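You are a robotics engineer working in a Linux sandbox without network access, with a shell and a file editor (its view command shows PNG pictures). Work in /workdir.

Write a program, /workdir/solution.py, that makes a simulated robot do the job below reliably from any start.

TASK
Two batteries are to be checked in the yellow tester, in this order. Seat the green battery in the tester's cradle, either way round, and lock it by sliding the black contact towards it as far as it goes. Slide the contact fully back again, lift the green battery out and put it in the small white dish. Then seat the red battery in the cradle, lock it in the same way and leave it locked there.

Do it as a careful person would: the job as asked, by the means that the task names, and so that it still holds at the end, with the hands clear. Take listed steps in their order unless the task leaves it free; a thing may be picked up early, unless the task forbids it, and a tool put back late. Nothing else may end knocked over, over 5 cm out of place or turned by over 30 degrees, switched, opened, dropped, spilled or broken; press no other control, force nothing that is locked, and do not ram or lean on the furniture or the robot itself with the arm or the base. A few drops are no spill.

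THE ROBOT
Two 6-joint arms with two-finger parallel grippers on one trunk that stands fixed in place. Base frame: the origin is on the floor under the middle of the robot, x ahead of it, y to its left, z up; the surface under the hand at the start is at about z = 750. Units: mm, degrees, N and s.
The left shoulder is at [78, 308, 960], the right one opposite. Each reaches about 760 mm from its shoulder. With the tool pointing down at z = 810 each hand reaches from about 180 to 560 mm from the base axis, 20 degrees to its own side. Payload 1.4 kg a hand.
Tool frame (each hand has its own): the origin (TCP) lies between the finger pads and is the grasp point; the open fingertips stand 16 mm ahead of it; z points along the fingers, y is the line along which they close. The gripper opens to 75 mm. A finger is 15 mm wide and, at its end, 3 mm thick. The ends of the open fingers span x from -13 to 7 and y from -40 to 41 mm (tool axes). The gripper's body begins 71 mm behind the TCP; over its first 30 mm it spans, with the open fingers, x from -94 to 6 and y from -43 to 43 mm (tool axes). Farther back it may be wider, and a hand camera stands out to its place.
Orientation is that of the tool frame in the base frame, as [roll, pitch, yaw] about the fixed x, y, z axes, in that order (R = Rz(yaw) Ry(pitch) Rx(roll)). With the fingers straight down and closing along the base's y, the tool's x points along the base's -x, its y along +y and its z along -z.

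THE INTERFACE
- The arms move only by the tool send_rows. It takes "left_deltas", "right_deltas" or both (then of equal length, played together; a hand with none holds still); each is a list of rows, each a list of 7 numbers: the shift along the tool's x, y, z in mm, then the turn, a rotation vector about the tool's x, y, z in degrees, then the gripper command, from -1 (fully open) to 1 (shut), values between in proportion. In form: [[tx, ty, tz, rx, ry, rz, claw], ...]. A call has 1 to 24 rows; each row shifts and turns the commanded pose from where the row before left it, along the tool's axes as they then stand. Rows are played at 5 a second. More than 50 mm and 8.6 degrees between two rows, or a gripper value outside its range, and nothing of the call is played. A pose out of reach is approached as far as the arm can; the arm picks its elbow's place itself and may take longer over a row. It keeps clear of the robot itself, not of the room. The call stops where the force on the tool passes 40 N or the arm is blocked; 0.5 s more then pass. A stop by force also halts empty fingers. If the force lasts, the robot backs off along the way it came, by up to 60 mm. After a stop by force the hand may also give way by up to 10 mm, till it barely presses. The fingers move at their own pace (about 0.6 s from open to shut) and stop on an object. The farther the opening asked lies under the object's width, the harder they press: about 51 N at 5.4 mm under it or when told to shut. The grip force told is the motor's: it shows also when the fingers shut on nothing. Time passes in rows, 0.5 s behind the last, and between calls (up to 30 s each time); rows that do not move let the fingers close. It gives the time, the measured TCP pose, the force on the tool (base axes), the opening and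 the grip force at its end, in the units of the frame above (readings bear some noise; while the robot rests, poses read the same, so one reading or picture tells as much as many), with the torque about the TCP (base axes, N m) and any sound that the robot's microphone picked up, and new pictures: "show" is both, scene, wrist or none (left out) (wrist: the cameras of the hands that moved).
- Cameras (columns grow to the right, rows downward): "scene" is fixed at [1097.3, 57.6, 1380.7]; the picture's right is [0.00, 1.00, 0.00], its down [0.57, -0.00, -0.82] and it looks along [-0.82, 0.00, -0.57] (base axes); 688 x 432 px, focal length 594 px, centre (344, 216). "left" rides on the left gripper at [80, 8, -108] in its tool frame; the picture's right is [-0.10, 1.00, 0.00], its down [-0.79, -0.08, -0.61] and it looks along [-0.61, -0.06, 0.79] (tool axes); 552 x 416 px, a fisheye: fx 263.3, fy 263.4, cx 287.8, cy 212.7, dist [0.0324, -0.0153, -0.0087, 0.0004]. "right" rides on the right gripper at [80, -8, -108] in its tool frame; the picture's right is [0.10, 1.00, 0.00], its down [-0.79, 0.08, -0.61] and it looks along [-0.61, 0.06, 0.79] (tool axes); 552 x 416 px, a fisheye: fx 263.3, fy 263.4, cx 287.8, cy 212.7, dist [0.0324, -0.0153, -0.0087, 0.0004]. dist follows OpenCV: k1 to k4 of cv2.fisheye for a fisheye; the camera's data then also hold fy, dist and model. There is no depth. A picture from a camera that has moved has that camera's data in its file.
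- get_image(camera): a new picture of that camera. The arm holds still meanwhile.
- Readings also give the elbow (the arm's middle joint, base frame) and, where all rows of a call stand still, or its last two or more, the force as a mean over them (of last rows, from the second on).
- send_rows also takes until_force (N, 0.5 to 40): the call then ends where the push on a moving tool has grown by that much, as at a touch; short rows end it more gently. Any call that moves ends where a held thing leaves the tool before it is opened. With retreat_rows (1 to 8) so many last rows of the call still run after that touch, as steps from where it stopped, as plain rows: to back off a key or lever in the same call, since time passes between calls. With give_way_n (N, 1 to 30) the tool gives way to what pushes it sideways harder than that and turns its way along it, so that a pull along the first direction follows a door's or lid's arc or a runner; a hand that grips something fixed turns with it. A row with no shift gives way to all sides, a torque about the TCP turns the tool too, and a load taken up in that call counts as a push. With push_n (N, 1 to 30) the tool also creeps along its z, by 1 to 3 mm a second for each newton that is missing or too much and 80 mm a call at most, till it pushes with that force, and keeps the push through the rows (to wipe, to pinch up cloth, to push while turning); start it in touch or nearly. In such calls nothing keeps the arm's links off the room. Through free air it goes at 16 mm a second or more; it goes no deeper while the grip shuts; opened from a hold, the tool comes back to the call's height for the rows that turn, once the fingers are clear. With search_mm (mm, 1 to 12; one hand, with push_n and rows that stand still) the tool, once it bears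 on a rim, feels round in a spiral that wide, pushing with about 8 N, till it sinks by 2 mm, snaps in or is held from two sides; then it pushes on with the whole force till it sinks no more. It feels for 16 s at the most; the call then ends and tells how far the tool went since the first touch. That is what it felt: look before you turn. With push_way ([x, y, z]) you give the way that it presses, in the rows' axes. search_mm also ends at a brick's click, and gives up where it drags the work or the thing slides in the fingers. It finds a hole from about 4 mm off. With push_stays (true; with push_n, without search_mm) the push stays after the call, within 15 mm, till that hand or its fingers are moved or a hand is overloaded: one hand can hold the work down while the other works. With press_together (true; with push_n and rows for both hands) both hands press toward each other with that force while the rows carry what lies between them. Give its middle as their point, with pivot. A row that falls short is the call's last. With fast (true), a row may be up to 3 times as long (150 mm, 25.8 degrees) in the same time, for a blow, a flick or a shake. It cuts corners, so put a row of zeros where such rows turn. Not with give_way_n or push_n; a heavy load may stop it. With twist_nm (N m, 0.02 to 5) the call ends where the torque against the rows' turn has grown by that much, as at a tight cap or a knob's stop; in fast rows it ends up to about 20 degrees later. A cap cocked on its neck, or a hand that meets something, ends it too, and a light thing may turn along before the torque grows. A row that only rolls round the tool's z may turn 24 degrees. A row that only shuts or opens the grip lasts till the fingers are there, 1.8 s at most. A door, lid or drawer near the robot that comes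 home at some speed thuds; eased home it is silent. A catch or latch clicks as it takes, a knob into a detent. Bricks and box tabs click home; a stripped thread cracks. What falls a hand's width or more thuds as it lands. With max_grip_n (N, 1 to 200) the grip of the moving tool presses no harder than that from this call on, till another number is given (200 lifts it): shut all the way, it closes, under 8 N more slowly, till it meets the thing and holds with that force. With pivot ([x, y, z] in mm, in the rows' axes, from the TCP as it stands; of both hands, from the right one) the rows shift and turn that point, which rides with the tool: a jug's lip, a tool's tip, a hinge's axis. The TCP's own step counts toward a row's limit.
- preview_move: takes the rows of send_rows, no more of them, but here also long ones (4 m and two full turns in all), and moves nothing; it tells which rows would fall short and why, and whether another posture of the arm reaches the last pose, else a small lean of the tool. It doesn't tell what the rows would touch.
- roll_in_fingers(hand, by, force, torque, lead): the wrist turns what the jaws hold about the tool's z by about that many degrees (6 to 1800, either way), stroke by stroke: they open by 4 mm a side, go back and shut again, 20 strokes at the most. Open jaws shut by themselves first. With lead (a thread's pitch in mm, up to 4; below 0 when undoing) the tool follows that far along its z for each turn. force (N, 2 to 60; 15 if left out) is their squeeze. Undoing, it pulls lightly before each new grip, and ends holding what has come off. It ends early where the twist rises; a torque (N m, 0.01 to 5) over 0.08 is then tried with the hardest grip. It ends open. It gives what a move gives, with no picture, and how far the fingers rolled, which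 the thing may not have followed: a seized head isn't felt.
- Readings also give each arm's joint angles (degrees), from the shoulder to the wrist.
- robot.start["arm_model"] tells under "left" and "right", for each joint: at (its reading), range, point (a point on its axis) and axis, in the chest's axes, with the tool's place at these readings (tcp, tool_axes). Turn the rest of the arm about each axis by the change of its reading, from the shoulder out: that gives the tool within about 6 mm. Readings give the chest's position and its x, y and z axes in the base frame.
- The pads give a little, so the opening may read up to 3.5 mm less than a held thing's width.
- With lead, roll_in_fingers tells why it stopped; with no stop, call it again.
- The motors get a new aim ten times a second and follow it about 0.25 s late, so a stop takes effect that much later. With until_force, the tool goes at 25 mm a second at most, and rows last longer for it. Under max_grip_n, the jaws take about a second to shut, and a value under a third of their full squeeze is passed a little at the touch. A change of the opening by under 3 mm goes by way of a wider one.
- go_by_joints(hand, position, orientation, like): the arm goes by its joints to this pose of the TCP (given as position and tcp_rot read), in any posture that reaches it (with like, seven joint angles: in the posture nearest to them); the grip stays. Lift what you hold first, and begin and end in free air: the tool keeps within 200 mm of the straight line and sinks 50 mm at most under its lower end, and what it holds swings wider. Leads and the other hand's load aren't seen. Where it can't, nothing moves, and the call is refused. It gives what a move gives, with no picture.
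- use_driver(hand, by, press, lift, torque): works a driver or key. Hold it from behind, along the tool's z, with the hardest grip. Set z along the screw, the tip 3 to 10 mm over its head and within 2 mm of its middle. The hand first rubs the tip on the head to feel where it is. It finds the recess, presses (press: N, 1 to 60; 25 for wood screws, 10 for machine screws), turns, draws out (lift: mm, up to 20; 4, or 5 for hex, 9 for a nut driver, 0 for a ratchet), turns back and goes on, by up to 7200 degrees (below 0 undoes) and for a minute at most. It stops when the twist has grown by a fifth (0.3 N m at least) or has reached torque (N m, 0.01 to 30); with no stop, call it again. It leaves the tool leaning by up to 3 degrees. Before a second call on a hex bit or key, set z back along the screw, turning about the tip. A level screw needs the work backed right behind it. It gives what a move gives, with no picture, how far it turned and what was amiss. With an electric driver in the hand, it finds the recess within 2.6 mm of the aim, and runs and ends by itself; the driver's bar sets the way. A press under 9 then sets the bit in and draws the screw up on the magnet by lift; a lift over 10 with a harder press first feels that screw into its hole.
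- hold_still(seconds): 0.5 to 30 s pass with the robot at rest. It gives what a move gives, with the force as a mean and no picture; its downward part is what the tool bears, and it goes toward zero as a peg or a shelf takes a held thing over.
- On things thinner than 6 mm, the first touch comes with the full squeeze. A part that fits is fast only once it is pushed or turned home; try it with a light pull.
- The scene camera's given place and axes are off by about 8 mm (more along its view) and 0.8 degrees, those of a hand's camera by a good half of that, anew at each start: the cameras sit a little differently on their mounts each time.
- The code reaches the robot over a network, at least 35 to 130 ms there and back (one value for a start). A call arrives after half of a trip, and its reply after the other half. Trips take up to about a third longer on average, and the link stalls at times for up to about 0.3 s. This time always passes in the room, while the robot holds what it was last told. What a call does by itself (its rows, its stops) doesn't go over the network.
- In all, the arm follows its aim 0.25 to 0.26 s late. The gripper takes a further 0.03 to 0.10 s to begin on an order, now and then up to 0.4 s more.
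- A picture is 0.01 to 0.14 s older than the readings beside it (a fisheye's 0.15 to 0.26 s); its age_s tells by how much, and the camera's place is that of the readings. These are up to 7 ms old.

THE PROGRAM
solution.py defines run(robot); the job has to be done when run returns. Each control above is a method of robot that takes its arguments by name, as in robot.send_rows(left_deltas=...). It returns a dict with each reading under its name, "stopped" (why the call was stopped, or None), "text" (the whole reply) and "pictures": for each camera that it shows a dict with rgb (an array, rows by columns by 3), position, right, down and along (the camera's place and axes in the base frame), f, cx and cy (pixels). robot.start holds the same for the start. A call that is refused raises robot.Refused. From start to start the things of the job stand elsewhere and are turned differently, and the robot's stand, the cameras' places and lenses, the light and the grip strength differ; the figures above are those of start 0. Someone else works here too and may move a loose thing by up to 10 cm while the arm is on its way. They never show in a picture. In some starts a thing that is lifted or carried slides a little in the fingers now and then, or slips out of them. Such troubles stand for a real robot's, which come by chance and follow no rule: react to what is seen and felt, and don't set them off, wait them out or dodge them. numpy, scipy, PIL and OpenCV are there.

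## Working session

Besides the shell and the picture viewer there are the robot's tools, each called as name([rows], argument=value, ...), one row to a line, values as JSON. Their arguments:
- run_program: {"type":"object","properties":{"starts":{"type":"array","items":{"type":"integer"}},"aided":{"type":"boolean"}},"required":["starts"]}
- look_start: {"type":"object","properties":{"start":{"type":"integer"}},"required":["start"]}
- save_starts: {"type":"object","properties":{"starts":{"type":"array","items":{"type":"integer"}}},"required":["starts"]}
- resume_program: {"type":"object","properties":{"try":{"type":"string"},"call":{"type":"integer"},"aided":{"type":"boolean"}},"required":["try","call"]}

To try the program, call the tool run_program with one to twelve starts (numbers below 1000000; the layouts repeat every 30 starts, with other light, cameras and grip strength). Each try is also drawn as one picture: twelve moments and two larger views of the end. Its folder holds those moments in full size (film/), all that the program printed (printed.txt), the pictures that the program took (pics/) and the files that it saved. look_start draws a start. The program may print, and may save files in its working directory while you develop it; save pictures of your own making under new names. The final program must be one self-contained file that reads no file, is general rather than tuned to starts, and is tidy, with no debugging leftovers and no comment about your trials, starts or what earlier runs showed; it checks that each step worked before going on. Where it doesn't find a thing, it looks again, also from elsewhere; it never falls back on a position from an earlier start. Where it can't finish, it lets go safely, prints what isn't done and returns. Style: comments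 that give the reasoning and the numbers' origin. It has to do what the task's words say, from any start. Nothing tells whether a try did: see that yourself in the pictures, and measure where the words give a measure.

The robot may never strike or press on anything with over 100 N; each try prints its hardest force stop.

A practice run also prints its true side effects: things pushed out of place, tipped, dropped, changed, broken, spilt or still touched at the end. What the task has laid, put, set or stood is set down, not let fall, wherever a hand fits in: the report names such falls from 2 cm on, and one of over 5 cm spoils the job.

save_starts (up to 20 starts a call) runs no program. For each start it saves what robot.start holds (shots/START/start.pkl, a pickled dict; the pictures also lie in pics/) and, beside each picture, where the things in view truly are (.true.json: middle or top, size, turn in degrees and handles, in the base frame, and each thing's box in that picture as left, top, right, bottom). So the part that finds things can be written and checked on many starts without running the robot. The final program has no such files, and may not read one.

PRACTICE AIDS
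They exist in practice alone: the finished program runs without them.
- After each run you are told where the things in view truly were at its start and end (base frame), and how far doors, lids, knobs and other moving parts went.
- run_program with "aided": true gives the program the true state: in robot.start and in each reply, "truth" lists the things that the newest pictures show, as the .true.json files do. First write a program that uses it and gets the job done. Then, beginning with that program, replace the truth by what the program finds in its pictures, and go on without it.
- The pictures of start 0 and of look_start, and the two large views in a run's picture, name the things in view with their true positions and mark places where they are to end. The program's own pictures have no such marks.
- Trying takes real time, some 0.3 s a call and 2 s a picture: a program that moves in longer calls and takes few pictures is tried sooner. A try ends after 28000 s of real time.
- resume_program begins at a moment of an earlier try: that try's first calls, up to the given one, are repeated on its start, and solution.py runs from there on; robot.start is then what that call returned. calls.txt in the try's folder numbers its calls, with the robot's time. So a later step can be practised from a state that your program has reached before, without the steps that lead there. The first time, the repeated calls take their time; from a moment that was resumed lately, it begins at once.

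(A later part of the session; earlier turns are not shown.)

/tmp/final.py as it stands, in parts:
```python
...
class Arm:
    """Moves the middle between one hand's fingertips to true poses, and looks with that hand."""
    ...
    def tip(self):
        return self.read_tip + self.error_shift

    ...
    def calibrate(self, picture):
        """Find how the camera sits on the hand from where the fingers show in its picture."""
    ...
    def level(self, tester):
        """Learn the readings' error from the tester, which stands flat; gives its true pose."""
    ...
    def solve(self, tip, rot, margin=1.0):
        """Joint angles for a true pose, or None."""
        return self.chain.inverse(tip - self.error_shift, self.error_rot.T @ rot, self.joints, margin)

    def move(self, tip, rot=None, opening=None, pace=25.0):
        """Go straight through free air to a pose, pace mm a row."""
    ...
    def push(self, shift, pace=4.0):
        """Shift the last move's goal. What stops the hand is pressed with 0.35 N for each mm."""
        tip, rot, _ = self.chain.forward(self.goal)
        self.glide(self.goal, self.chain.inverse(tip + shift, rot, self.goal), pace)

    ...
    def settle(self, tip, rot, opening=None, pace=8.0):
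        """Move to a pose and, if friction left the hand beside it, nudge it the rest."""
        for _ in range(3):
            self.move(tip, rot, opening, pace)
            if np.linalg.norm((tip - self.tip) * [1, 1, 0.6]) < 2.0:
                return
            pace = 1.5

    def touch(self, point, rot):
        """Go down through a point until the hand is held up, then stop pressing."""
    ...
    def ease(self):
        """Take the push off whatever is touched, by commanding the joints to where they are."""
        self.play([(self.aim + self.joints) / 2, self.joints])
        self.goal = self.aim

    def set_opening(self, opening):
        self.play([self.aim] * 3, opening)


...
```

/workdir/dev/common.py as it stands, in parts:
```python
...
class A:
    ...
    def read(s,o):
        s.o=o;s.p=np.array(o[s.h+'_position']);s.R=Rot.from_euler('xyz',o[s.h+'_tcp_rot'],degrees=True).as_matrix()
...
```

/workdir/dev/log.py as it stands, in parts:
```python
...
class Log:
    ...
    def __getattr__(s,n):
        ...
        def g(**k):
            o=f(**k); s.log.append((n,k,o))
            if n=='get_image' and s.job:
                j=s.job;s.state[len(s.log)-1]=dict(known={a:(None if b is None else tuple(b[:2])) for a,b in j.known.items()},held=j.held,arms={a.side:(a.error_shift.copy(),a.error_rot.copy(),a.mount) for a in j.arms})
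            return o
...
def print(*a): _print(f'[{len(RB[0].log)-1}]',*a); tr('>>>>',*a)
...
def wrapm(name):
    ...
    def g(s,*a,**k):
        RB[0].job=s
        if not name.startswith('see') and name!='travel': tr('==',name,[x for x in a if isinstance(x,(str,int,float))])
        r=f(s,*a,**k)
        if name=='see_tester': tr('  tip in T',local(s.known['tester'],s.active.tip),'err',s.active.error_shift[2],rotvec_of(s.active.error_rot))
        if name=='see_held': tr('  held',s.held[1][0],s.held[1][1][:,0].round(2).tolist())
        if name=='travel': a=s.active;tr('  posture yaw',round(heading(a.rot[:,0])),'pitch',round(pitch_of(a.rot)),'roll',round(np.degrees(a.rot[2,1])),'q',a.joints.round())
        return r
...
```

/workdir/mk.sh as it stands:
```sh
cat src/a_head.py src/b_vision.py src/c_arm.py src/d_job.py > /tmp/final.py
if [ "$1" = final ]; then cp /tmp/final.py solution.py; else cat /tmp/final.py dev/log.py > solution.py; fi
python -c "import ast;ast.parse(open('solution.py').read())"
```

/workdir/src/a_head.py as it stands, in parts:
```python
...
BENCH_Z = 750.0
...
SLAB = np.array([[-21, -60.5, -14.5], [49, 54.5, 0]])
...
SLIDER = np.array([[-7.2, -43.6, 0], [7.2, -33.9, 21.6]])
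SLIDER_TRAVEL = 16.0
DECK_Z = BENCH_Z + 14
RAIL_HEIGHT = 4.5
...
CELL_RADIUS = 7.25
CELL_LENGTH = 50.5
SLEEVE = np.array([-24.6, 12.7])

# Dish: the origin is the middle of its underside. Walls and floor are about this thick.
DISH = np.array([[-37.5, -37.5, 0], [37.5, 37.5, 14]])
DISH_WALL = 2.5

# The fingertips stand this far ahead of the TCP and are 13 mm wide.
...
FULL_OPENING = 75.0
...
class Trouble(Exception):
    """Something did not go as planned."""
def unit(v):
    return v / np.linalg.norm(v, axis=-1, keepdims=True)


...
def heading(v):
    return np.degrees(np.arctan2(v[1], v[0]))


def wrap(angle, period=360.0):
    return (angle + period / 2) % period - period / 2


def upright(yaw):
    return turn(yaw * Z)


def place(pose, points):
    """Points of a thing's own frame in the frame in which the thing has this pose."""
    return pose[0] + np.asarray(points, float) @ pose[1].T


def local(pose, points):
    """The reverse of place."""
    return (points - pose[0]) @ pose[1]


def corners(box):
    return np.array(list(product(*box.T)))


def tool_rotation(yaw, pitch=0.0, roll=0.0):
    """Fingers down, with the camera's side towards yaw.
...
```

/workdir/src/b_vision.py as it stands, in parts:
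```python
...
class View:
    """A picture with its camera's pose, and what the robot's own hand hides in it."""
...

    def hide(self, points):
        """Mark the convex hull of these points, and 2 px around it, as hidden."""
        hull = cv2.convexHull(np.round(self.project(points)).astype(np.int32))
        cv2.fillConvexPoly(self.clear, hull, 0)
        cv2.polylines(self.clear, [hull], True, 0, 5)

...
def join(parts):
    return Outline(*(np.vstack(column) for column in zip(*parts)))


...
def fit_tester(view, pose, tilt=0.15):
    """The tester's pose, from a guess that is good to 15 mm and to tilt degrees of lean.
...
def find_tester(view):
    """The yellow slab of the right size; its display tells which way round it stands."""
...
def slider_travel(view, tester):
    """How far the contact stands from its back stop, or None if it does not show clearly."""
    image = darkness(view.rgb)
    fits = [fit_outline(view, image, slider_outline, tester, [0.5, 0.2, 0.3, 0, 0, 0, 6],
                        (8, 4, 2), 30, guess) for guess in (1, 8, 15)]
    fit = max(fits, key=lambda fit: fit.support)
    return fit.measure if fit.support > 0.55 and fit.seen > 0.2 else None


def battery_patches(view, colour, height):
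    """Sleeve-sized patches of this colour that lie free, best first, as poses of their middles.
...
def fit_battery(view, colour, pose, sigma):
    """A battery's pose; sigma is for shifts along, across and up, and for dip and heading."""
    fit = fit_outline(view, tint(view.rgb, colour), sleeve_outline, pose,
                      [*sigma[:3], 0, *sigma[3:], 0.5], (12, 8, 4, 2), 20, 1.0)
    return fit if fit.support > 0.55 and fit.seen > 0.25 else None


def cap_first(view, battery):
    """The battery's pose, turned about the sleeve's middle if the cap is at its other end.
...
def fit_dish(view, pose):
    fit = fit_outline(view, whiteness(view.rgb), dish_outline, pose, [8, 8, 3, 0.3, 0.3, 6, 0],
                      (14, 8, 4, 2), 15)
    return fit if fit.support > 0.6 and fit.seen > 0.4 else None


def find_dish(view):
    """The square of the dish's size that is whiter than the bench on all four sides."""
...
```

```bash
cd /workdir; python - <<'E'
h=open('src/a_head.py').read()
h=h.replace('''# Dish: the origin is the middle of its underside. Walls and floor are about this thick.
DISH = np.array([[-37.5, -37.5, 0], [37.5, 37.5, 14]])
DISH_WALL = 2.5
''','''# Dish: the origin is the middle of its underside.
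DISH = np.array([[-37.5, -37.5, 0], [37.5, 37.5, 14]])
DISH_FLOOR = 3.5
''')
open('src/a_head.py','w').write(h)
v=open('src/b_vision.py').read()
v=v.replace('fit.support > 0.55 and fit.seen > 0.25','fit.support > 0.55 and fit.seen > 0.2')
open('src/b_vision.py','w').write(v)
E
cat > src/d_job.py <<'E'
# ---------------------------------------------------------------- the job

def posture(arm, point, yaws, pitch=10.0):
    """The best orientation for working at a point, with its cost (infinite if out of reach).

    The hand should lean by about pitch, which lifts the gripper's body clear of what stands at
    the back of the bench. The camera should be on the robot's side, the wrist should turn
    little, and the elbow should be well bent. Costs count like degrees of unwanted lean.
    """
    present = heading(arm.rot[:, 0])
    options = sorted((abs(lean - pitch) + 2 * max(-lean, 0) + 1.5 * abs(roll)
                      + 30 * max(np.cos(np.radians(yaw)), 0) + abs(wrap(yaw - present)) / 30,
                      yaw, lean, roll)
                     for yaw, lean, roll in product(yaws, range(-10, 41, 5), range(-20, 21, 5)))
    best = np.inf, None
    for cost, *angles in options:
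        if cost >= min(best[0], 70):
            break
        rot = tool_rotation(*angles)
        low = arm.solve(point, rot, margin=5)
        high = None if low is None else arm.solve(point + 50 * Z, rot, margin=3)
        if high is not None:
            cost += max(0, 45 - min(low[2], high[2]))
            if cost < best[0]:
                best = cost, rot
    return best


def reaching(arm, option):
    """The orientation of a posture that has to exist."""
    if option[1] is None:
        raise Trouble(f"the {arm.side} hand cannot reach the place")
    return option[1]


def along(axis):
    """Both yaws that put the fingers on either side of this axis."""
    return heading(axis), heading(-axis)


def pitch_of(rot):
    return -np.degrees(np.arcsin(rot[2, 0]))


class Job:
    """The steps of the job. Each raises Trouble if it fails, and can then be begun again."""

    # What is carried clears the contact, the highest thing in the work area, by 12 mm.
    CLEAR_Z = DECK_Z + SLIDER[1, 2] + 12
    LOOK_Z = BENCH_Z + 120

    def __init__(self, robot):
        self.robot = robot
        self.arms = Arm(robot, "right"), Arm(robot, "left")
        self.arm = None       # the one at work
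        self.parked = set()
        self.colour = None    # of the battery in hand
        self.held = None      # that battery's pose in the hand
        self.seated = None    # the colour of the battery in the cradle
        self.contact = 0.0    # how far the contact stood from its back stop when last seen
        self.known = {}       # each thing's pose when last seen, None if it is lost
        self.note_things(View(robot.start["pictures"]["scene"]), ("tester", "dish", "green", "red"))

    # ------------------------------------------------------------ looking

    def look(self):
        return self.arm.view(self.arm.picture())

    def note_things(self, view, names):
        """Look for things anywhere in a view; those that do not show count as lost."""
        for name in names:
            if name == "tester":
                pose = find_tester(view)
                if pose:
                    # The distance is the least sure measure, and the deck's height is known.
                    pose = view.slid_to(pose.position, DECK_Z), upright(heading(pose.rot[:, 0]))
            elif name == "dish":
                pose = find_dish(view)
            else:
                pose = next(iter(battery_patches(view, name, BENCH_Z + CELL_RADIUS)), None)
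            self.known[name] = pose

    def where(self, name):
        """A thing's last seen pose; if it is lost, it is searched for from several places."""
        if self.known[name] is None and self.arm:
            self.rise(self.LOOK_Z)
            self.note_things(self.look(), [name])
        if self.known[name] is None:
            if self.arm and not self.held:
                self.park(self.arm)
            self.note_things(View(self.robot.get_image(camera="scene")["pictures"]["scene"]), [name])
        for y, x in product((-100, 100, -300, 300), (380, 480)):
            if self.known[name] is None:
                arm = self.arm if self.held else self.arms[y > 0]
                point = np.array([x, y, self.LOOK_Z])
                rot = posture(arm, point, (150, 180, 210))[1]
                if rot is not None:
                    self.travel(arm, point, rot)
                    self.note_things(self.look(), [name])
        if self.known[name] is None:
            raise self.lost(name)
        return self.known[name]

    def lost(self, name):
        self.known[name] = None
        return Trouble(f"cannot see the {name}" + " battery" * (name in ("green", "red")))

    def see_tester(self):
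        """Measure the tester with the hand's camera; gives the view."""
        picture = self.arm.picture()
        view = self.arm.view(picture)
        fit = self.arm.levelled and fit_tester(view, self.known["tester"]) or find_tester(view)
        if not fit:
            raise self.lost("tester")
        self.known["tester"] = self.arm.level(fit)
        view = self.arm.view(picture)
        return view

    def see_contact(self, view):
        travel = slider_travel(view, self.known["tester"])
        if travel is None:
            raise Trouble("cannot make out the contact")
        self.contact = travel
        return travel

    def see_dish(self):
        """Measure the dish with the hand's camera; gives the view."""
        view = self.look()
        fit = fit_dish(view, self.known["dish"])
        if not fit or fit.support < 0.75:
            rough = find_dish(view)
            fit = rough and fit_dish(view, rough) or fit
        if not fit:
            raise self.lost("dish")
        self.known["dish"] = fit.position, upright(heading(fit.rot[:, 0]))
        return view

    def ground(self, point):
        """The height of what a battery at this point lies on."""
        for name, box, height in (("tester", SLAB, DECK_Z), ("dish", DISH, BENCH_Z + DISH_FLOOR)):
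            if self.known[name]:
                spot = local(self.known[name], point)[:2]
                if np.all(spot > box[0, :2]) and np.all(spot < box[1, :2]):
                    return height
        return BENCH_Z

    def see_battery(self, colour, view):
        """Find a lying battery afresh in a hand's view, nearest to where it was last seen."""
        last = self.known[colour][0]
        if self.ground(last) == DECK_Z:
            view.hide(place(self.known["tester"], corners(SLIDER + self.contact * Y)))
        patches = battery_patches(view, colour, DECK_Z + CELL_RADIUS)
        for middle, rot in sorted(patches, key=lambda pose: np.linalg.norm(pose[0] - last)):
            middle = view.slid_to(middle, self.ground(middle) + CELL_RADIUS)
            fit = fit_battery(view, colour, (middle - SLEEVE.mean() * rot[:, 0], rot), [6, 4, 3, 1, 10])
            if fit:
                self.known[colour] = cap_first(view, fit)
                return self.known[colour]
        raise self.lost(colour)

    def see_held(self, view):
        """Measure how the battery sits in the fingers, where it may slide or slip out."""
        self.check_grip()
        arm = self.arm
        fit = fit_battery(view, self.colour, self.held_pose(), [5, 0.7, 1.5, 3, 1.5])
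        if fit:
            self.held = local(arm.pose, fit.position), arm.rot.T @ fit.rot

    def held_pose(self):
        return place(self.arm.pose, self.held[0]), self.arm.rot @ self.held[1]

    def level_pitch(self):
        """The hand's pitch at which the battery in it lies level."""
        axis = self.held[1][:, 0]
        return np.degrees(np.arctan(-axis[2] / axis[0]))

    def overhang(self):
        """How far the battery in hand reaches below the fingertips."""
        if not self.held:
            return 0.0
        return max(0.0, self.arm.tip[2] + CELL_RADIUS - place(self.held_pose(), CELL_ENDS)[:, 2].min())

    # ------------------------------------------------------------ moving

    def above(self, point):
        return np.array([point[0], point[1], self.CLEAR_Z + self.overhang()])

    def rise(self, height=0.0):
        """Straight up out of the work, and on to a height if the arm can."""
        arm = self.arm
        if arm.tip[2] < self.above(arm.tip)[2] - 4:
            arm.move(self.above(arm.tip), pace=10)
        if arm.tip[2] < height - 10:
            point = arm.tip + (height - arm.tip[2]) * Z
            rot = posture(arm, point, [heading(arm.rot[:, 0])], pitch_of(arm.rot))[1]
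            if rot is not None:
                arm.move(point, rot)

    def park(self, arm):
        """Beside the work area, out of the other arm's way and of the scene camera's sight."""
        if arm is self.arm:
            self.rise(self.LOOK_Z - 30)
        arm.move(np.array([300, 420 if arm.side == "left" else -420, BENCH_Z + 150]), tool_rotation(180))
        self.parked.add(arm)
        if arm is self.arm:
            self.arm = None

    def travel(self, arm, point, rot, opening=None):
        """Bring a hand to a point above the work, with the other one parked."""
        for other in self.arms:
            if other is not arm and other not in self.parked:
                self.park(other)
        self.arm = arm
        self.parked.discard(arm)
        self.rise()
        arm.move(point, rot, opening)

    def cradle_posture(self, arm, pitch=10.0):
        position, axes = self.where("tester")
        return posture(arm, position, along(axes[:, 1]), pitch)

    def dish_posture(self, arm, pitch=10.0):
        """With the battery along a side or a diagonal of the dish."""
        position, axes = self.where("dish")
        return posture(arm, position, heading(axes[:, 0]) + np.arange(0, 360, 45), pitch)

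    def orient(self, arm):
        """A hand's first look at the tester, from high enough for any error of the readings."""
        if not arm.levelled:
            position, axes = self.where("tester")
            point = position + 100 * Z
            self.travel(arm, point, reaching(arm, posture(arm, point, along(axes[:, 1]))), FULL_OPENING)
            arm.calibrate(arm.picture())
            self.see_tester()

    def hover_at_tester(self, arm, y, opening=None, pitch=10.0):
        """Go above a point of the cradle's axis, following the tester if it has been moved.

        Gives the view from there and the orientation for working there.
        """
        self.orient(arm)
        for _ in range(3):
            rot = reaching(arm, self.cradle_posture(arm, pitch))
            before = self.known["tester"]
            self.travel(arm, self.above(place(before, y * Y)), rot, opening)
            view = self.see_tester()
            twist = heading(before[1].T @ self.known["tester"][1][:, 0])
            if np.linalg.norm(self.known["tester"][0] - before[0]) < 12 and abs(twist) < 8:
                return view, upright(twist) @ rot
        raise Trouble("the tester does not keep still")

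    # ------------------------------------------------------------ picking and placing

    def holding(self):
        """Shut on a battery or on the contact, the fingers read 13 to 14 mm."""
        return 10.5 < self.arm.opening < 16

    def check_grip(self):
        if not self.holding():
            raise Trouble("nothing is in the fingers")

    def choose_hand(self, colour, destination):
        """The hand that best reaches both a battery and its destination, and how it grips.

        It picks at the pitch at which it will set down, so that the battery arrives level.
        """
        middle, axes = self.where(colour)
        best = np.inf, None, None
        for arm in sorted(self.arms, key=lambda arm: arm is not self.arm):
            cost = 0 if self.arm in (arm, None) else 15
            if cost < best[0]:
                there, rot = destination(arm)
                if cost + there < best[0]:
                    here, rot = posture(arm, middle, along(axes[:, 0]), pitch_of(rot))
                    if cost + there + here < best[0]:
                        best = cost + there + here, arm, rot
        if best[1] is None:
            raise Trouble(f"no hand reaches the {colour} battery and its place")
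        return best[1:]

    def pick_up(self, colour, destination):
        """Pick a battery up from wherever it lies, following it if it has been moved."""
        for _ in range(5):
            arm, rot = self.choose_hand(colour, destination)
            self.orient(arm)
            before = self.known[colour][0]
            self.travel(arm, self.above(before) + 8 * Z, rot, 30)
            view = self.see_tester() if self.ground(before) == DECK_Z else self.look()
            middle, axes = self.see_battery(colour, view)
            twist = wrap(heading(axes[:, 0]) - heading(rot[:, 0]), 180)
            if np.linalg.norm((middle - before)[:2]) < 20 and abs(twist) < 12:
                break
        else:
            raise Trouble(f"cannot get the hand over the {colour} battery")
        if self.in_cradle((middle, axes)):
            # Opened by 21 mm, the fingertips come down on the rails and not outside them.
            self.grip_battery(colour, upright(twist) @ rot, 21, DECK_Z + RAIL_HEIGHT)
        else:
            self.grip_battery(colour, upright(twist) @ rot, 30, self.ground(middle))

    def grip_battery(self, colour, rot, opening, floor):
        """Set the fingertips on the floor on either side of a battery, shut them and lift."""
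        arm = self.arm
        spot = np.append(self.known[colour][0][:2], floor)
        arm.settle(spot + 22 * Z, rot, opening)
        arm.touch(spot, rot)
        fit = fit_battery(self.look(), colour, self.known[colour], [5, 4, 3, 1, 5])
        if not fit:
            raise Trouble("the battery is not between the fingers")
        ahead, aside, _ = local((arm.tip, upright(heading(arm.rot[:, 0]))), fit.position)
        if abs(ahead) > 9 or abs(aside) > opening / 2 - 5 or arm.sole > fit.position[2] + 1:
            raise Trouble("the fingers came down beside their place")
        arm.set_opening(0)
        self.check_grip()
        # Shutting centres the battery and turns it parallel to the pads.
        axis = unit(arm.rot.T @ fit.rot[:, 0] * [1, 0, 1])
        across = Y * np.sign(np.cross(axis, Y) @ arm.rot[2])
        self.held = local(arm.pose, fit.position) * [1, 0, 1], np.column_stack([axis, across, np.cross(axis, across)])
        self.colour, self.seated = colour, None
        self.rise()
        self.see_held(self.look())

    def lower(self, name, see, view, rot, floor, steps):
        """Set the battery in hand down on the middle of a thing, centring it at each step.

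        floor and steps are heights of the battery's underside over the thing's origin. Gives
        where the battery's middle has come to rest, in the thing's frame.
        """
        def spot(height):
            self.see_held(view)
            return self.known[name][0] + (height + CELL_RADIUS) * Z - rot @ self.held[0]

        for height in steps:
            self.arm.settle(spot(height), rot)
            view = see()
        end = spot(floor)
        if np.linalg.norm((end - self.arm.tip)[:2]) > 7:
            raise Trouble(f"the battery is not over its place in the {name}")
        self.arm.touch(end, rot)
        self.see_held(see())
        return local(self.known[name], self.held_pose()[0])

    def release(self, opening):
        self.known[self.colour], self.held = self.held_pose(), None
        self.arm.set_opening(opening)
        self.rise()

    def in_cradle(self, battery):
        tester = self.known["tester"]
        across, lengthwise, height = local(tester, battery[0])
        return (abs(across) < 3.5 and abs(lengthwise) < 11 and abs(height - CELL_RADIUS) < 4
                and abs(battery[1][:, 0] @ tester[1][:, 1]) > np.cos(np.radians(8)))

    def lying(self, colour, view):
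        """A battery's pose with its height and dip left free, to tell if it is propped up."""
        battery = self.see_battery(colour, view)
        return fit_battery(view, colour, battery, [3, 2, 3, 8, 3]) or battery

    def check_seated(self, colour, view):
        self.seated = None
        if not self.in_cradle(self.lying(colour, view)):
            raise Trouble(f"the {colour} battery does not lie in the cradle")
        self.seated = colour

    def check_in_dish(self, colour):
        """In the white dish the cap hardly shows, so the sleeve is what is checked."""
        battery = self.lying(colour, self.see_dish())
        ends = local(self.known["dish"], place(battery, np.outer(SLEEVE, X)))
        if np.abs(ends[:, :2]).max() > DISH[1, 0] or ends[:, 2].max() > DISH[1, 2] + 4:
            raise Trouble(f"the {colour} battery does not lie in the dish")

    # ------------------------------------------------------------ the steps

    def seat(self, colour):
        if not self.held:
            if self.contact > 2:
                self.slide(0)
            self.pick_up(colour, self.cradle_posture)
        view, rot = self.hover_at_tester(self.arm, 0, pitch=self.level_pitch())
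        # Centred above the contact's top, and again between the contacts.
        across, lengthwise, height = self.lower("tester", self.see_tester, view, rot, 2, (26, 12))
        # The cradle leaves 7 mm at either end, and a battery rolls in from the rails' edges.
        # The fingertips stop on the rails, which keeps it some 6 mm up.
        if abs(across) > 4.5 or abs(lengthwise) > 7 or height > CELL_RADIUS + 10:
            raise Trouble("the battery did not go down into the cradle")
        self.release(22)
        self.check_seated(colour, self.see_tester())

    def slide(self, goal):
        """Slide the contact to one of its stops and see that it stays there; gives the view."""
        def effort(arm):
            # The contact shows best to a camera on its own side.
            cost, rot = self.cradle_posture(arm)
            return cost + 40 * (rot is not None and rot[:, 0] @ self.known["tester"][1][:, 1] > 0)

        arm = min(self.arms, key=effort)
        view, rot = self.hover_at_tester(arm, -25, opening=30)
        # The contact's upper half is gripped, a little to its back, clear of the battery.
        grip = np.array([0, SLIDER[:, 1].mean() + self.see_contact(view) - 1, 14])
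        for lift in (18, 0):
            arm.settle(place(self.known["tester"], grip + lift * Z), rot)
            self.see_tester()
        if np.abs(local(self.known["tester"], arm.tip) - grip).max() > 5:
            raise Trouble("the fingers are not at the contact")
        arm.set_opening(0)
        self.check_grip()
        # The tester is light and loose: pressed down with some 3 N, it keeps its place.
        arm.ease()
        arm.push(-8 * Z)
        way = 1 if goal else -1
        for _ in range(6):
            before = self.contact
            arm.push((goal - before + 3 * way) * self.known["tester"][1][:, 1])
            # The picture reads the travel to 1 mm; at the stop a further push gains nothing.
            if way * (self.see_contact(self.see_tester()) - before) < 0.5 and way * (goal - self.contact) < 1.5:
                break
        arm.ease()
        arm.set_opening(30)
        self.rise()
        view = self.see_tester()
        if way * (goal - self.see_contact(view)) > 1.5:
            raise Trouble("the contact is not at its stop")
        return view

    def seat_and_lock(self, colour):
        if self.seated != colour:
            self.seat(colour)
        self.check_seated(colour, self.slide(SLIDER_TRAVEL))

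    def put_in_dish(self, colour):
        if not self.held:
            self.pick_up(colour, self.dish_posture)
        for _ in range(3):
            rot = reaching(self.arm, self.dish_posture(self.arm, self.level_pitch()))
            before = self.known["dish"][0]
            self.travel(self.arm, self.above(before), rot)
            view = self.see_dish()
            if np.linalg.norm((self.known["dish"][0] - before)[:2]) < 25:
                break
        middle = self.lower("dish", self.see_dish, view, rot, DISH_FLOOR, [22])
        if np.abs(middle[:2]).max() > 12 or middle[2] > DISH_FLOOR + CELL_RADIUS + 8:
            raise Trouble("the battery did not go down into the dish")
        self.release(24)
        self.check_in_dish(colour)

    # ------------------------------------------------------------ when a step fails

    def recover(self):
        """Get the hand free, keeping a battery only if it is still in the fingers."""
        arm = self.arm
        if arm:
            arm.ease()
            if self.held and not self.holding():
                self.known[self.colour] = self.held = None
            elif not self.held and arm.opening_asked == 0:
                arm.set_opening(min(arm.opening + 9, FULL_OPENING))
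            self.rise()

    def finish(self):
        """Set down what is still held, and take the hand away."""
        self.recover()
        if self.held:
            arm = self.arm
            arm.touch(np.append(arm.tip[:2], self.ground(arm.tip) + self.overhang()), arm.rot)
            self.release(24)
        if self.arm:
            self.park(self.arm)


def run(robot):
    job = Job(robot)
    steps = [("seat and lock the green battery", job.seat_and_lock, "green"),
             ("slide the contact back", job.slide, 0),
             ("put the green battery in the dish", job.put_in_dish, "green"),
             ("seat and lock the red battery", job.seat_and_lock, "red")]
    failures = 0
    while steps and failures < 8:
        name, step, argument = steps[0]
        try:
            if failures:
                job.recover()
            step(argument)
            steps, failures = steps[1:], 0
        except (Trouble, robot.Refused) as trouble:
            print(f"{name}: {trouble}")
            failures += 1
    try:
        job.finish()
    except (Trouble, robot.Refused) as trouble:
        print(f"take the hands away: {trouble}")
    print("Not done: " + "; ".join(step[0] for step in steps) if steps else "Done.")
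E
python - <<'E'
p='/workdir/src/a_head.py';h=open(p).read()
h=h.replace('CELL_LENGTH = 50.5\n','CELL_ENDS = np.array([[-25.25, 0, 0], [25.25, 0, 0]])\n');open(p,'w').write(h)
p='/workdir/src/b_vision.py';v=open(p).read()
v=v.replace('''    def hide(self, points):''','''    def slid_to(self, point, height):
        """The point at another height that shows at the same pixel."""
        return self.eye + (point - self.eye) * (height - self.eye[2]) / (point[2] - self.eye[2])

    def hide(self, points):''');open(p,'w').write(v)
p='/workdir/src/d_job.py';v=open(p).read()
v=v.replace('''        view = self.arm.view(picture)
        return view
''','''        return self.arm.view(picture)
''');open(p,'w').write(v)
p='/workdir/dev/log.py';v=open(p).read()
v=v.replace("s.active","s.arm").replace("s.held[1][0],s.held[1][1][:,0]","s.held[0],s.held[1][:,0]").replace("held=j.held,","held=j.held,colour=j.colour,contact=j.contact,");open(p,'w').write(v)
E
sh mk.sh
```

```text
(no output)
```

run_program(starts=[12,2,3,5,6,7], aided=true)

```text
start 12: the program ran to its end; ended at 547 s after 489 calls; force stops 0; side effects: none; picture: runs/008_start12/film.png
truly, at the start (base frame, mm): aa battery middle [555.0, 117.0, 757.0], turned -80.0 degrees; tester cradle top [471.0, 53.0, 764.0], turned -90.0 degrees; contact slider middle [471.0, 14.0, 775.0], slid to 0.0 (shut 0.0, open 16.0); white weighing dish middle [542.0, -233.0, 757.0], turned 150.0 degrees; aa battery middle [453.0, -150.0, 757.0], turned -72.0 degrees; cell tester middle [485.0, 50.0, 765.0], turned -90.0 degrees; front belt selector middle [646.0, 378.0, 802.0], turned to 0.0 degrees (shut -45.0, open 45.0); rear belt selector middle [646.0, 312.0, 802.0], turned to 0.0 degrees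 (shut -45.0, open 45.0); speed table note middle [669.0, 479.0, 751.0], its own corners [[617.0, 529.0, 750.0], [617.0, 429.0, 750.0], [722.0, 429.0, 750.0], [722.0, 529.0, 750.0]], 100% lying open
truly, at the end (base frame, mm): aa battery middle [460.0, 53.0, 771.0], turned -90.0 degrees; tester cradle top [461.0, 45.0, 764.0], turned -90.0 degrees; contact slider middle [461.0, 22.0, 775.0], slid to 16.0 (shut 0.0, open 16.0); white weighing dish middle [542.0, -233.0, 757.0], turned 150.0 degrees; aa battery middle [453.0, -150.0, 757.0], turned -72.0 degrees; front belt selector middle [646.0, 378.0, 802.0], turned to 0.0 degrees (shut -45.0, open 45.0); rear belt selector middle [646.0, 312.0, 802.0], turned to 0.0 degrees (shut -45.0, open 45.0); speed dial middle [646.0, 246.0, 802.0], turned to 90.0 degrees (shut 0.0, open 180.0); speed table note middle [669.0, 479.0, 751.0], its own corners [[617.0, 529.0, 750.0], [617.0, 429.0, 750.0], [722.0, 429.0, 750.0], [722.0, 529.0, 750.0]], 100% lying open; power switch middle [709.0, 390.0, 796.0], turned to 11.0 degrees (shut -11.0, open 11.0); mode dial middle [646.0, 181.0, 802.0], turned to 0.0 degrees (shut 0.0, open 60.0); cell tester middle [475.0, 42.0, 765.0], turned -90.0 degrees
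truly, parts that move: contact slider slides from 0 (shut) to 16 (open) mm: 0 at the start, 0 to 16.1 on the way, 16 at the end; front belt selector turns from -45 (shut) to 45 (open) degrees: 0 at the start, 0 to 0 on the way, 0 at the end; rear belt selector turns from -45 (shut) to 45 (open) degrees: 0 at the start, 0 to 0 on the way, 0 at the end; mode dial turns from 0 (shut) to 60 (open) degrees: 0 at the start, 0 to 0 on the way, 0 at the end; speed dial turns from 0 (shut) to 180 (open) degrees: 90 at the start, 90 to 90 on the way, 90 at the end; emergency stop button slides from 0 (shut) to 6 (open) mm: 0 at the start, 0 to 0 on the way, 0 at the end; power switch turns from -11 (shut) to 11 (open) degrees: 11 at the start, 11 to 11 on the way, 11 at the end
[49] seat and lock the green battery: the green battery does not lie in the cradle
[109] seat and lock the green battery: the green battery does not lie in the cradle
[171] seat and lock the green battery: the green battery does not lie in the cradle
[232] seat and lock the green battery: the green battery does not lie in the cradle
[292] seat and lock the green battery: the green battery does not lie in the cradle
[359] seat and lock the green battery: the green battery does not lie in the cradle
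[419] seat and lock the green battery: the green battery does not lie in the cradle
[485] seat and lock the green battery: the green battery does not lie in the cradle
[489] Not done: seat and lock the green battery; slide the contact back; put the green battery in the dish; seat and lock the red battery

start 2: the program ran to its end; ended at 252 s after 195 calls; force stops 0; side effects: none; picture: runs/008_start2/film.png
truly, at the start (base frame, mm): aa battery middle [370.0, 178.0, 757.0], turned -170.0 degrees; tester cradle top [371.0, 3.0, 764.0], turned -90.0 degrees; contact slider middle [371.0, -36.0, 775.0], slid to 0.0 (shut 0.0, open 16.0); white weighing dish middle [468.0, -212.0, 757.0], turned 87.0 degrees; aa battery middle [352.0, -188.0, 757.0], turned 82.0 degrees; cell tester middle [385.0, 0.0, 765.0], turned -90.0 degrees; green-spot cap middle [561.0, -39.0, 821.0], turned -40.0 degrees; front belt selector middle [546.0, 328.0, 802.0], turned to 0.0 degrees (shut -45.0, open 45.0); pass bin middle [595.0, -155.0, 775.0], turned -90.0 degrees; reject bin middle [595.0, -285.0, 775.0], turned -90.0 degrees; green-topped cylinder middle [561.0, -39.0, 789.0], turned -40.0 degrees; rear belt selector middle [546.0, 262.0, 802.0], turned to 0.0 degrees (shut -45.0, open 45.0); blue-spot cap middle [561.0, 33.0, 821.0], turned -90.0 degrees; speed table note middle [569.0, 429.0, 751.0], its own corners [[517.0, 479.0, 750.0], [517.0, 379.0, 750.0], [622.0, 379.0, 750.0], [622.0, 479.0, 750.0]], 100% lying open; orange-spot cap middle [629.0, -39.0, 821.0], turned 60.0 degrees; blue-topped cylinder middle [561.0, 33.0, 789.0], turned -90.0 degrees
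truly, at the end (base frame, mm): aa battery middle [468.0, -213.0, 761.0], turned 71.0 degrees; tester cradle top [369.0, 1.0, 764.0], turned -90.0 degrees; contact slider middle [369.0, -22.0, 775.0], slid to 16.0 (shut 0.0, open 16.0); white weighing dish middle [468.0, -212.0, 757.0], turned 87.0 degrees; aa battery middle [367.0, 9.0, 771.0], turned 90.0 degrees; front belt selector middle [546.0, 328.0, 802.0], turned to 0.0 degrees (shut -45.0, open 45.0); rear belt selector middle [546.0, 262.0, 802.0], turned to 0.0 degrees (shut -45.0, open 45.0); speed table note middle [569.0, 429.0, 751.0], its own corners [[517.0, 479.0, 750.0], [517.0, 379.0, 750.0], [622.0, 379.0, 750.0], [622.0, 479.0, 750.0]], 100% lying open; power switch middle [609.0, 340.0, 796.0], turned to 11.0 degrees (shut -11.0, open 11.0); speed dial middle [546.0, 196.0, 802.0], turned to 90.0 degrees (shut 0.0, open 180.0); reject bin middle [595.0, -285.0, 775.0], turned -90.0 degrees; front drive wheel middle [641.0, 534.0, 801.0], turned to 0.0 degrees (shut 0.0, open 360.0); jog button middle [609.0, 215.0, 794.0], slid to -0.0 (shut 0.0, open 3.0); mode dial middle [546.0, 131.0, 802.0], turned to 0.0 degrees (shut 0.0, open 60.0); reset button middle [609.0, 180.0, 794.0], slid to -0.0 (shut 0.0, open 3.0); pass bin middle [595.0, -155.0, 775.0], turned -90.0 degrees
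truly, parts that move: contact slider slides from 0 (shut) to 16 (open) mm: 0 at the start, 0 to 16.1 on the way, 16 at the end; front belt selector turns from -45 (shut) to 45 (open) degrees: 0 at the start, 0 to 0 on the way, 0 at the end; rear belt selector turns from -45 (shut) to 45 (open) degrees: 0 at the start, 0 to 0 on the way, 0 at the end; power switch turns from -11 (shut) to 11 (open) degrees: 11 at the start, 11 to 11 on the way, 11 at the end; speed dial turns from 0 (shut) to 180 (open) degrees: 90 at the start, 90 to 90 on the way, 90 at the end; front drive wheel turns from 0 (shut) to 360 (open) degrees: 0 at the start, 0 to 0 on the way, 0 at the end; mode dial turns from 0 (shut) to 60 (open) degrees: 0 at the start, 0 to 0 on the way, 0 at the end; emergency stop button slides from 0 (shut) to 6 (open) mm: 0 at the start, 0 to 0 on the way, 0 at the end
[49] seat and lock the green battery: cannot see the green battery
[195] Done.

start 3: the program ran to its end; ended at 260 s after 203 calls; force stops 0; side effects: none; picture: runs/008_start3/film.png
truly, at the start (base frame, mm): aa battery middle [512.0, 101.0, 757.0], turned 38.0 degrees; tester cradle top [421.0, 3.0, 764.0], turned -90.0 degrees; contact slider middle [421.0, -36.0, 775.0], slid to 0.0 (shut 0.0, open 16.0); white weighing dish middle [510.0, -121.0, 757.0], turned 9.0 degrees; aa battery middle [371.0, -267.0, 757.0], turned -111.0 degrees; cell tester middle [435.0, 0.0, 765.0], turned -90.0 degrees; front belt selector middle [596.0, 328.0, 802.0], turned to 0.0 degrees (shut -45.0, open 45.0); rear belt selector middle [596.0, 262.0, 802.0], turned to 0.0 degrees (shut -45.0, open 45.0); speed table note middle [619.0, 429.0, 751.0], its own corners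 [[567.0, 479.0, 750.0], [567.0, 379.0, 750.0], [672.0, 379.0, 750.0], [672.0, 479.0, 750.0]], 100% lying open; green-spot cap middle [611.0, -39.0, 821.0], turned -40.0 degrees; green-topped cylinder middle [611.0, -39.0, 789.0], turned -40.0 degrees; power switch middle [659.0, 340.0, 796.0], turned to 11.0 degrees (shut -11.0, open 11.0); blue-spot cap middle [611.0, 33.0, 821.0], turned -90.0 degrees; pass bin middle [645.0, -155.0, 775.0], turned -90.0 degrees; blue-topped cylinder middle [611.0, 33.0, 789.0], turned -90.0 degrees; front drive wheel middle [691.0, 534.0, 801.0], turned to 0.0 degrees (shut 0.0, open 360.0)
truly, at the end (base frame, mm): aa battery middle [417.0, 9.0, 771.0], turned -91.0 degrees; tester cradle top [417.0, 1.0, 764.0], turned -91.0 degrees; contact slider middle [416.0, -21.0, 775.0], slid to 16.0 (shut 0.0, open 16.0); white weighing dish middle [510.0, -121.0, 757.0], turned 9.0 degrees; aa battery middle [371.0, -267.0, 757.0], turned -111.0 degrees; front belt selector middle [596.0, 328.0, 802.0], turned to 0.0 degrees (shut -45.0, open 45.0); rear belt selector middle [596.0, 262.0, 802.0], turned to 0.0 degrees (shut -45.0, open 45.0); speed table note middle [619.0, 429.0, 751.0], its own corners [[567.0, 479.0, 750.0], [567.0, 379.0, 750.0], [672.0, 379.0, 750.0], [672.0, 479.0, 750.0]], 100% lying open; power switch middle [659.0, 340.0, 796.0], turned to 11.0 degrees (shut -11.0, open 11.0); speed dial middle [596.0, 196.0, 802.0], turned to 90.0 degrees (shut 0.0, open 180.0); reject bin middle [645.0, -285.0, 775.0], turned -90.0 degrees; front drive wheel middle [691.0, 534.0, 801.0], turned to 0.0 degrees (shut 0.0, open 360.0); mode dial middle [596.0, 131.0, 802.0], turned to 0.0 degrees (shut 0.0, open 60.0); jog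 button middle [659.0, 215.0, 794.0], slid to -0.0 (shut 0.0, open 3.0); reset button middle [659.0, 180.0, 794.0], slid to -0.0 (shut 0.0, open 3.0)
truly, parts that move: contact slider slides from 0 (shut) to 16 (open) mm: 0 at the start, 0 to 16.1 on the way, 16 at the end; front belt selector turns from -45 (shut) to 45 (open) degrees: 0 at the start, 0 to 0 on the way, 0 at the end; rear belt selector turns from -45 (shut) to 45 (open) degrees: 0 at the start, 0 to 0 on the way, 0 at the end; power switch turns from -11 (shut) to 11 (open) degrees: 11 at the start, 11 to 11 on the way, 11 at the end; front drive wheel turns from 0 (shut) to 360 (open) degrees: 0 at the start, 0 to 0 on the way, 0 at the end; emergency stop button slides from 0 (shut) to 6 (open) mm: 0 at the start, 0 to 0 on the way, 0 at the end; mode dial turns from 0 (shut) to 60 (open) degrees: 0 at the start, 0 to 0 on the way, 0 at the end; speed dial turns from 0 (shut) to 180 (open) degrees: 90 at the start, 90 to 90 on the way, 90 at the end
[53] seat and lock the green battery: the green battery does not lie in the cradle
[81] seat and lock the green battery: the fingers came down beside their place
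[105] seat and lock the green battery: the green battery does not lie in the cradle
[113] seat and lock the green battery: nothing is in the fingers
[140] seat and lock the green battery: the green battery does not lie in the cradle
[148] seat and lock the green battery: nothing is in the fingers
[158] seat and lock the green battery: nothing is in the fingers
[200] seat and lock the green battery: the green battery does not lie in the cradle
[203] Not done: seat and lock the green battery; slide the contact back; put the green battery in the dish; seat and lock the red battery

start 5: the program ran to its end; ended at 304 s after 254 calls; force stops 0; side effects: none; picture: runs/008_start5/film.png
truly, at the start (base frame, mm): aa battery middle [480.0, 168.0, 757.0], turned 109.0 degrees; tester cradle top [421.0, 3.0, 764.0], turned -90.0 degrees; contact slider middle [421.0, -36.0, 775.0], slid to 0.0 (shut 0.0, open 16.0); white weighing dish middle [445.0, -260.0, 757.0], turned 81.0 degrees; aa battery middle [359.0, -123.0, 757.0], turned 148.0 degrees; cell tester middle [435.0, 0.0, 765.0], turned -90.0 degrees; green-spot cap middle [611.0, -39.0, 821.0], turned -40.0 degrees; green-topped cylinder middle [611.0, -39.0, 789.0], turned -40.0 degrees; pass bin middle [645.0, -155.0, 775.0], turned -90.0 degrees; front belt selector middle [596.0, 328.0, 802.0], turned to 0.0 degrees (shut -45.0, open 45.0); reject bin middle [645.0, -285.0, 775.0], turned -90.0 degrees; blue-spot cap middle [611.0, 33.0, 821.0], turned -90.0 degrees; rear belt selector middle [596.0, 262.0, 802.0], turned to 0.0 degrees (shut -45.0, open 45.0); blue-topped cylinder middle [611.0, 33.0, 789.0], turned -90.0 degrees; speed table note middle [619.0, 429.0, 751.0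], its own corners [[567.0, 479.0, 750.0], [567.0, 379.0, 750.0], [672.0, 379.0, 750.0], [672.0, 479.0, 750.0]], 100% lying open; orange-spot cap middle [679.0, -39.0, 821.0], turned 60.0 degrees
truly, at the end (base frame, mm): aa battery middle [442.0, -261.0, 761.0], turned 80.0 degrees; tester cradle top [421.0, 2.0, 764.0], turned -90.0 degrees; contact slider middle [421.0, -20.0, 775.0], slid to 16.0 (shut 0.0, open 16.0); white weighing dish middle [445.0, -260.0, 757.0], turned 81.0 degrees; aa battery middle [419.0, 10.0, 771.0], turned -90.0 degrees; front belt selector middle [596.0, 328.0, 802.0], turned to 0.0 degrees (shut -45.0, open 45.0); rear belt selector middle [596.0, 262.0, 802.0], turned to 0.0 degrees (shut -45.0, open 45.0); speed table note middle [619.0, 429.0, 751.0], its own corners [[567.0, 479.0, 750.0], [567.0, 379.0, 750.0], [672.0, 379.0, 750.0], [672.0, 479.0, 750.0]], 100% lying open; speed dial middle [596.0, 196.0, 802.0], turned to 90.0 degrees (shut 0.0, open 180.0); power switch middle [659.0, 340.0, 796.0], turned to 11.0 degrees (shut -11.0, open 11.0); reject bin middle [645.0, -285.0, 775.0], turned -90.0 degrees; front drive wheel middle [691.0, 534.0, 801.0], turned to 0.0 degrees (shut 0.0, open 360.0); mode dial middle [596.0, 131.0, 802.0], turned to 0.0 degrees (shut 0.0, open 60.0); jog button middle [659.0, 215.0, 794.0], slid to -0.0 (shut 0.0, open 3.0); reset button middle [659.0, 180.0, 794.0], slid to -0.0 (shut 0.0, open 3.0)
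truly, parts that move: contact slider slides from 0 (shut) to 16 (open) mm: 0 at the start, 0 to 16.1 on the way, 16 at the end; front belt selector turns from -45 (shut) to 45 (open) degrees: 0 at the start, 0 to 0 on the way, 0 at the end; rear belt selector turns from -45 (shut) to 45 (open) degrees: 0 at the start, 0 to 0 on the way, 0 at the end; power switch turns from -11 (shut) to 11 (open) degrees: 11 at the start, 11 to 11 on the way, 11 at the end; speed dial turns from 0 (shut) to 180 (open) degrees: 90 at the start, 90 to 90 on the way, 90 at the end; mode dial turns from 0 (shut) to 60 (open) degrees: 0 at the start, 0 to 0 on the way, 0 at the end; emergency stop button slides from 0 (shut) to 6 (open) mm: 0 at the start, 0 to 0 on the way, 0 at the end; jog button slides from 0 (shut) to 3 (open) mm: -0 at the start, -0 to -0 on the way, -0 at the end
[134] seat and lock the red battery: the red battery does not lie in the cradle
[193] seat and lock the red battery: the red battery does not lie in the cradle
[254] Done.

start 6: the program ran to its end; ended at 516 s after 461 calls; force stops 0; side effects: none; picture: runs/008_start6/film.png
truly, at the start (base frame, mm): aa battery middle [497.0, 221.0, 757.0], turned -29.0 degrees; tester cradle top [421.0, 3.0, 764.0], turned -90.0 degrees; contact slider middle [421.0, -36.0, 775.0], slid to 0.0 (shut 0.0, open 16.0); white weighing dish middle [420.0, -251.0, 757.0], turned -11.0 degrees; aa battery middle [373.0, -140.0, 757.0], turned 156.0 degrees; cell tester middle [435.0, 0.0, 765.0], turned -90.0 degrees; green-spot cap middle [611.0, -39.0, 821.0], turned -40.0 degrees; green-topped cylinder middle [611.0, -39.0, 789.0], turned -40.0 degrees; pass bin middle [645.0, -155.0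, 775.0], turned -90.0 degrees; reject bin middle [645.0, -285.0, 775.0], turned -90.0 degrees; blue-spot cap middle [611.0, 33.0, 821.0], turned -90.0 degrees; front belt selector middle [596.0, 328.0, 802.0], turned to 0.0 degrees (shut -45.0, open 45.0); blue-topped cylinder middle [611.0, 33.0, 789.0], turned -90.0 degrees; orange-spot cap middle [679.0, -39.0, 821.0], turned 60.0 degrees; rear belt selector middle [596.0, 262.0, 802.0], turned to 0.0 degrees (shut -45.0, open 45.0); orange-topped cylinder middle [679.0, -39.0, 789.0], turned 60.0 degrees
truly, at the end (base frame, mm): aa battery middle [421.0, 12.0, 771.0], turned -91.0 degrees; tester cradle top [421.0, 4.0, 764.0], turned -91.0 degrees; contact slider middle [421.0, -19.0, 775.0], slid to 16.0 (shut 0.0, open 16.0); white weighing dish middle [420.0, -251.0, 757.0], turned -11.0 degrees; aa battery middle [373.0, -140.0, 757.0], turned 156.0 degrees; front belt selector middle [596.0, 328.0, 802.0], turned to 0.0 degrees (shut -45.0, open 45.0); rear belt selector middle [596.0, 262.0, 802.0], turned to 0.0 degrees (shut -45.0, open 45.0); speed table note middle [619.0, 429.0, 751.0], its own corners [[567.0, 479.0, 750.0], [567.0, 379.0, 750.0], [672.0, 379.0, 750.0], [672.0, 479.0, 750.0]], 100% lying open; power switch middle [659.0, 340.0, 796.0], turned to 11.0 degrees (shut -11.0, open 11.0); speed dial middle [596.0, 196.0, 802.0], turned to 90.0 degrees (shut 0.0, open 180.0); reject bin middle [645.0, -285.0, 775.0], turned -90.0 degrees; front drive wheel middle [691.0, 534.0, 801.0], turned to 0.0 degrees (shut 0.0, open 360.0); mode dial middle [596.0, 131.0, 802.0], turned to 0.0 degrees (shut 0.0, open 60.0); jog button middle [659.0, 215.0, 794.0], slid to -0.0 (shut 0.0, open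 3.0); reset button middle [659.0, 180.0, 794.0], slid to -0.0 (shut 0.0, open 3.0)
truly, parts that move: contact slider slides from 0 (shut) to 16 (open) mm: 0 at the start, 0 to 16.1 on the way, 16 at the end; front belt selector turns from -45 (shut) to 45 (open) degrees: 0 at the start, 0 to 0 on the way, 0 at the end; rear belt selector turns from -45 (shut) to 45 (open) degrees: 0 at the start, 0 to 0 on the way, 0 at the end; power switch turns from -11 (shut) to 11 (open) degrees: 11 at the start, 11 to 11 on the way, 11 at the end; speed dial turns from 0 (shut) to 180 (open) degrees: 90 at the start, 90 to 90 on the way, 90 at the end; mode dial turns from 0 (shut) to 60 (open) degrees: 0 at the start, 0 to 0 on the way, 0 at the end; emergency stop button slides from 0 (shut) to 6 (open) mm: 0 at the start, 0 to 0 on the way, 0 at the end; jog button slides from 0 (shut) to 3 (open) mm: -0 at the start, -0 to -0 on the way, -0 at the end
[49] seat and lock the green battery: the green battery does not lie in the cradle
[109] seat and lock the green battery: the green battery does not lie in the cradle
[170] seat and lock the green battery: the green battery does not lie in the cradle
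[228] seat and lock the green battery: the green battery does not lie in the cradle
[285] seat and lock the green battery: the green battery does not lie in the cradle
[342] seat and lock the green battery: the green battery does not lie in the cradle
[400] seat and lock the green battery: the green battery does not lie in the cradle
[458] seat and lock the green battery: the green battery does not lie in the cradle
[461] Not done: seat and lock the green battery; slide the contact back; put the green battery in the dish; seat and lock the red battery

start 7: the program ran to its end; ended at 359 s after 322 calls; force stops 0; side effects: none; picture: runs/008_start7/film.png
truly, at the start (base frame, mm): aa battery middle [470.0, 60.0, 757.0], turned -118.0 degrees; tester cradle top [371.0, 3.0, 764.0], turned -90.0 degrees; contact slider middle [371.0, -36.0, 775.0], slid to 0.0 (shut 0.0, open 16.0); white weighing dish middle [417.0, -160.0, 757.0], turned 2.0 degrees; aa battery middle [348.0, -200.0, 757.0], turned 110.0 degrees; cell tester middle [385.0, 0.0, 765.0], turned -90.0 degrees; front belt selector middle [546.0, 328.0, 802.0], turned to 0.0 degrees (shut -45.0, open 45.0); reject bin middle [595.0, -285.0, 775.0], turned -90.0 degrees; green-spot cap middle [561.0, -39.0, 821.0], turned -40.0 degrees; pass bin middle [595.0, -155.0, 775.0], turned -90.0 degrees; green-topped cylinder middle [561.0, -39.0, 789.0], turned -40.0 degrees; rear belt selector middle [546.0, 262.0, 802.0], turned to 0.0 degrees (shut -45.0, open 45.0); speed table note middle [569.0, 429.0, 751.0], its own corners [[517.0, 479.0, 750.0], [517.0, 379.0, 750.0], [622.0, 379.0, 750.0], [622.0, 479.0, 750.0]], 100% lying open; blue-spot cap middle [561.0, 33.0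, 821.0], turned -90.0 degrees; power switch middle [609.0, 340.0, 796.0], turned to 11.0 degrees (shut -11.0, open 11.0); orange-spot cap middle [629.0, -39.0, 821.0], turned 60.0 degrees
truly, at the end (base frame, mm): aa battery middle [370.0, 10.0, 771.0], turned 92.0 degrees; tester cradle top [370.0, 2.0, 764.0], turned -88.0 degrees; contact slider middle [371.0, -21.0, 775.0], slid to 16.0 (shut 0.0, open 16.0); white weighing dish middle [417.0, -160.0, 757.0], turned 2.0 degrees; aa battery middle [348.0, -200.0, 757.0], turned 110.0 degrees; front belt selector middle [546.0, 328.0, 802.0], turned to 0.0 degrees (shut -45.0, open 45.0); rear belt selector middle [546.0, 262.0, 802.0], turned to 0.0 degrees (shut -45.0, open 45.0); speed table note middle [569.0, 429.0, 751.0], its own corners [[517.0, 479.0, 750.0], [517.0, 379.0, 750.0], [622.0, 379.0, 750.0], [622.0, 479.0, 750.0]], 100% lying open; power switch middle [609.0, 340.0, 796.0], turned to 11.0 degrees (shut -11.0, open 11.0); speed dial middle [546.0, 196.0, 802.0], turned to 90.0 degrees (shut 0.0, open 180.0); reject bin middle [595.0, -285.0, 775.0], turned -90.0 degrees; front drive wheel middle [641.0, 534.0, 801.0], turned to 0.0 degrees (shut 0.0, open 360.0); jog button middle [609.0, 215.0, 794.0], slid to -0.0 (shut 0.0, open 3.0); mode dial middle [546.0, 131.0, 802.0], turned to 0.0 degrees (shut 0.0, open 60.0); reset button middle [609.0, 180.0, 794.0], slid to -0.0 (shut 0.0, open 3.0); pass bin middle [595.0, -155.0, 775.0], turned -90.0 degrees
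truly, parts that move: contact slider slides from 0 (shut) to 16 (open) mm: 0 at the start, 0 to 16.1 on the way, 16 at the end; front belt selector turns from -45 (shut) to 45 (open) degrees: 0 at the start, 0 to 0 on the way, 0 at the end; rear belt selector turns from -45 (shut) to 45 (open) degrees: 0 at the start, 0 to 0 on the way, 0 at the end; power switch turns from -11 (shut) to 11 (open) degrees: 11 at the start, 11 to 11 on the way, 11 at the end; speed dial turns from 0 (shut) to 180 (open) degrees: 90 at the start, 90 to 90 on the way, 90 at the end; front drive wheel turns from 0 (shut) to 360 (open) degrees: 0 at the start, 0 to 0 on the way, 0 at the end; jog button slides from 0 (shut) to 3 (open) mm: -0 at the start, -0 to -0 on the way, -0 at the end; mode dial turns from 0 (shut) to 60 (open) degrees: 0 at the start, 0 to 0 on the way, 0 at the end
[51] seat and lock the green battery: the green battery does not lie in the cradle
[80] seat and lock the green battery: nothing is in the fingers
[122] seat and lock the green battery: the green battery does not lie in the cradle
[181] seat and lock the green battery: the green battery does not lie in the cradle
[240] seat and lock the green battery: the green battery does not lie in the cradle
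[267] seat and lock the green battery: nothing is in the fingers
[277] seat and lock the green battery: nothing is in the fingers
[319] seat and lock the green battery: the green battery does not lie in the cradle
[322] Not done: seat and lock the green battery; slide the contact back; put the green battery in the dish; seat and lock the red battery
```

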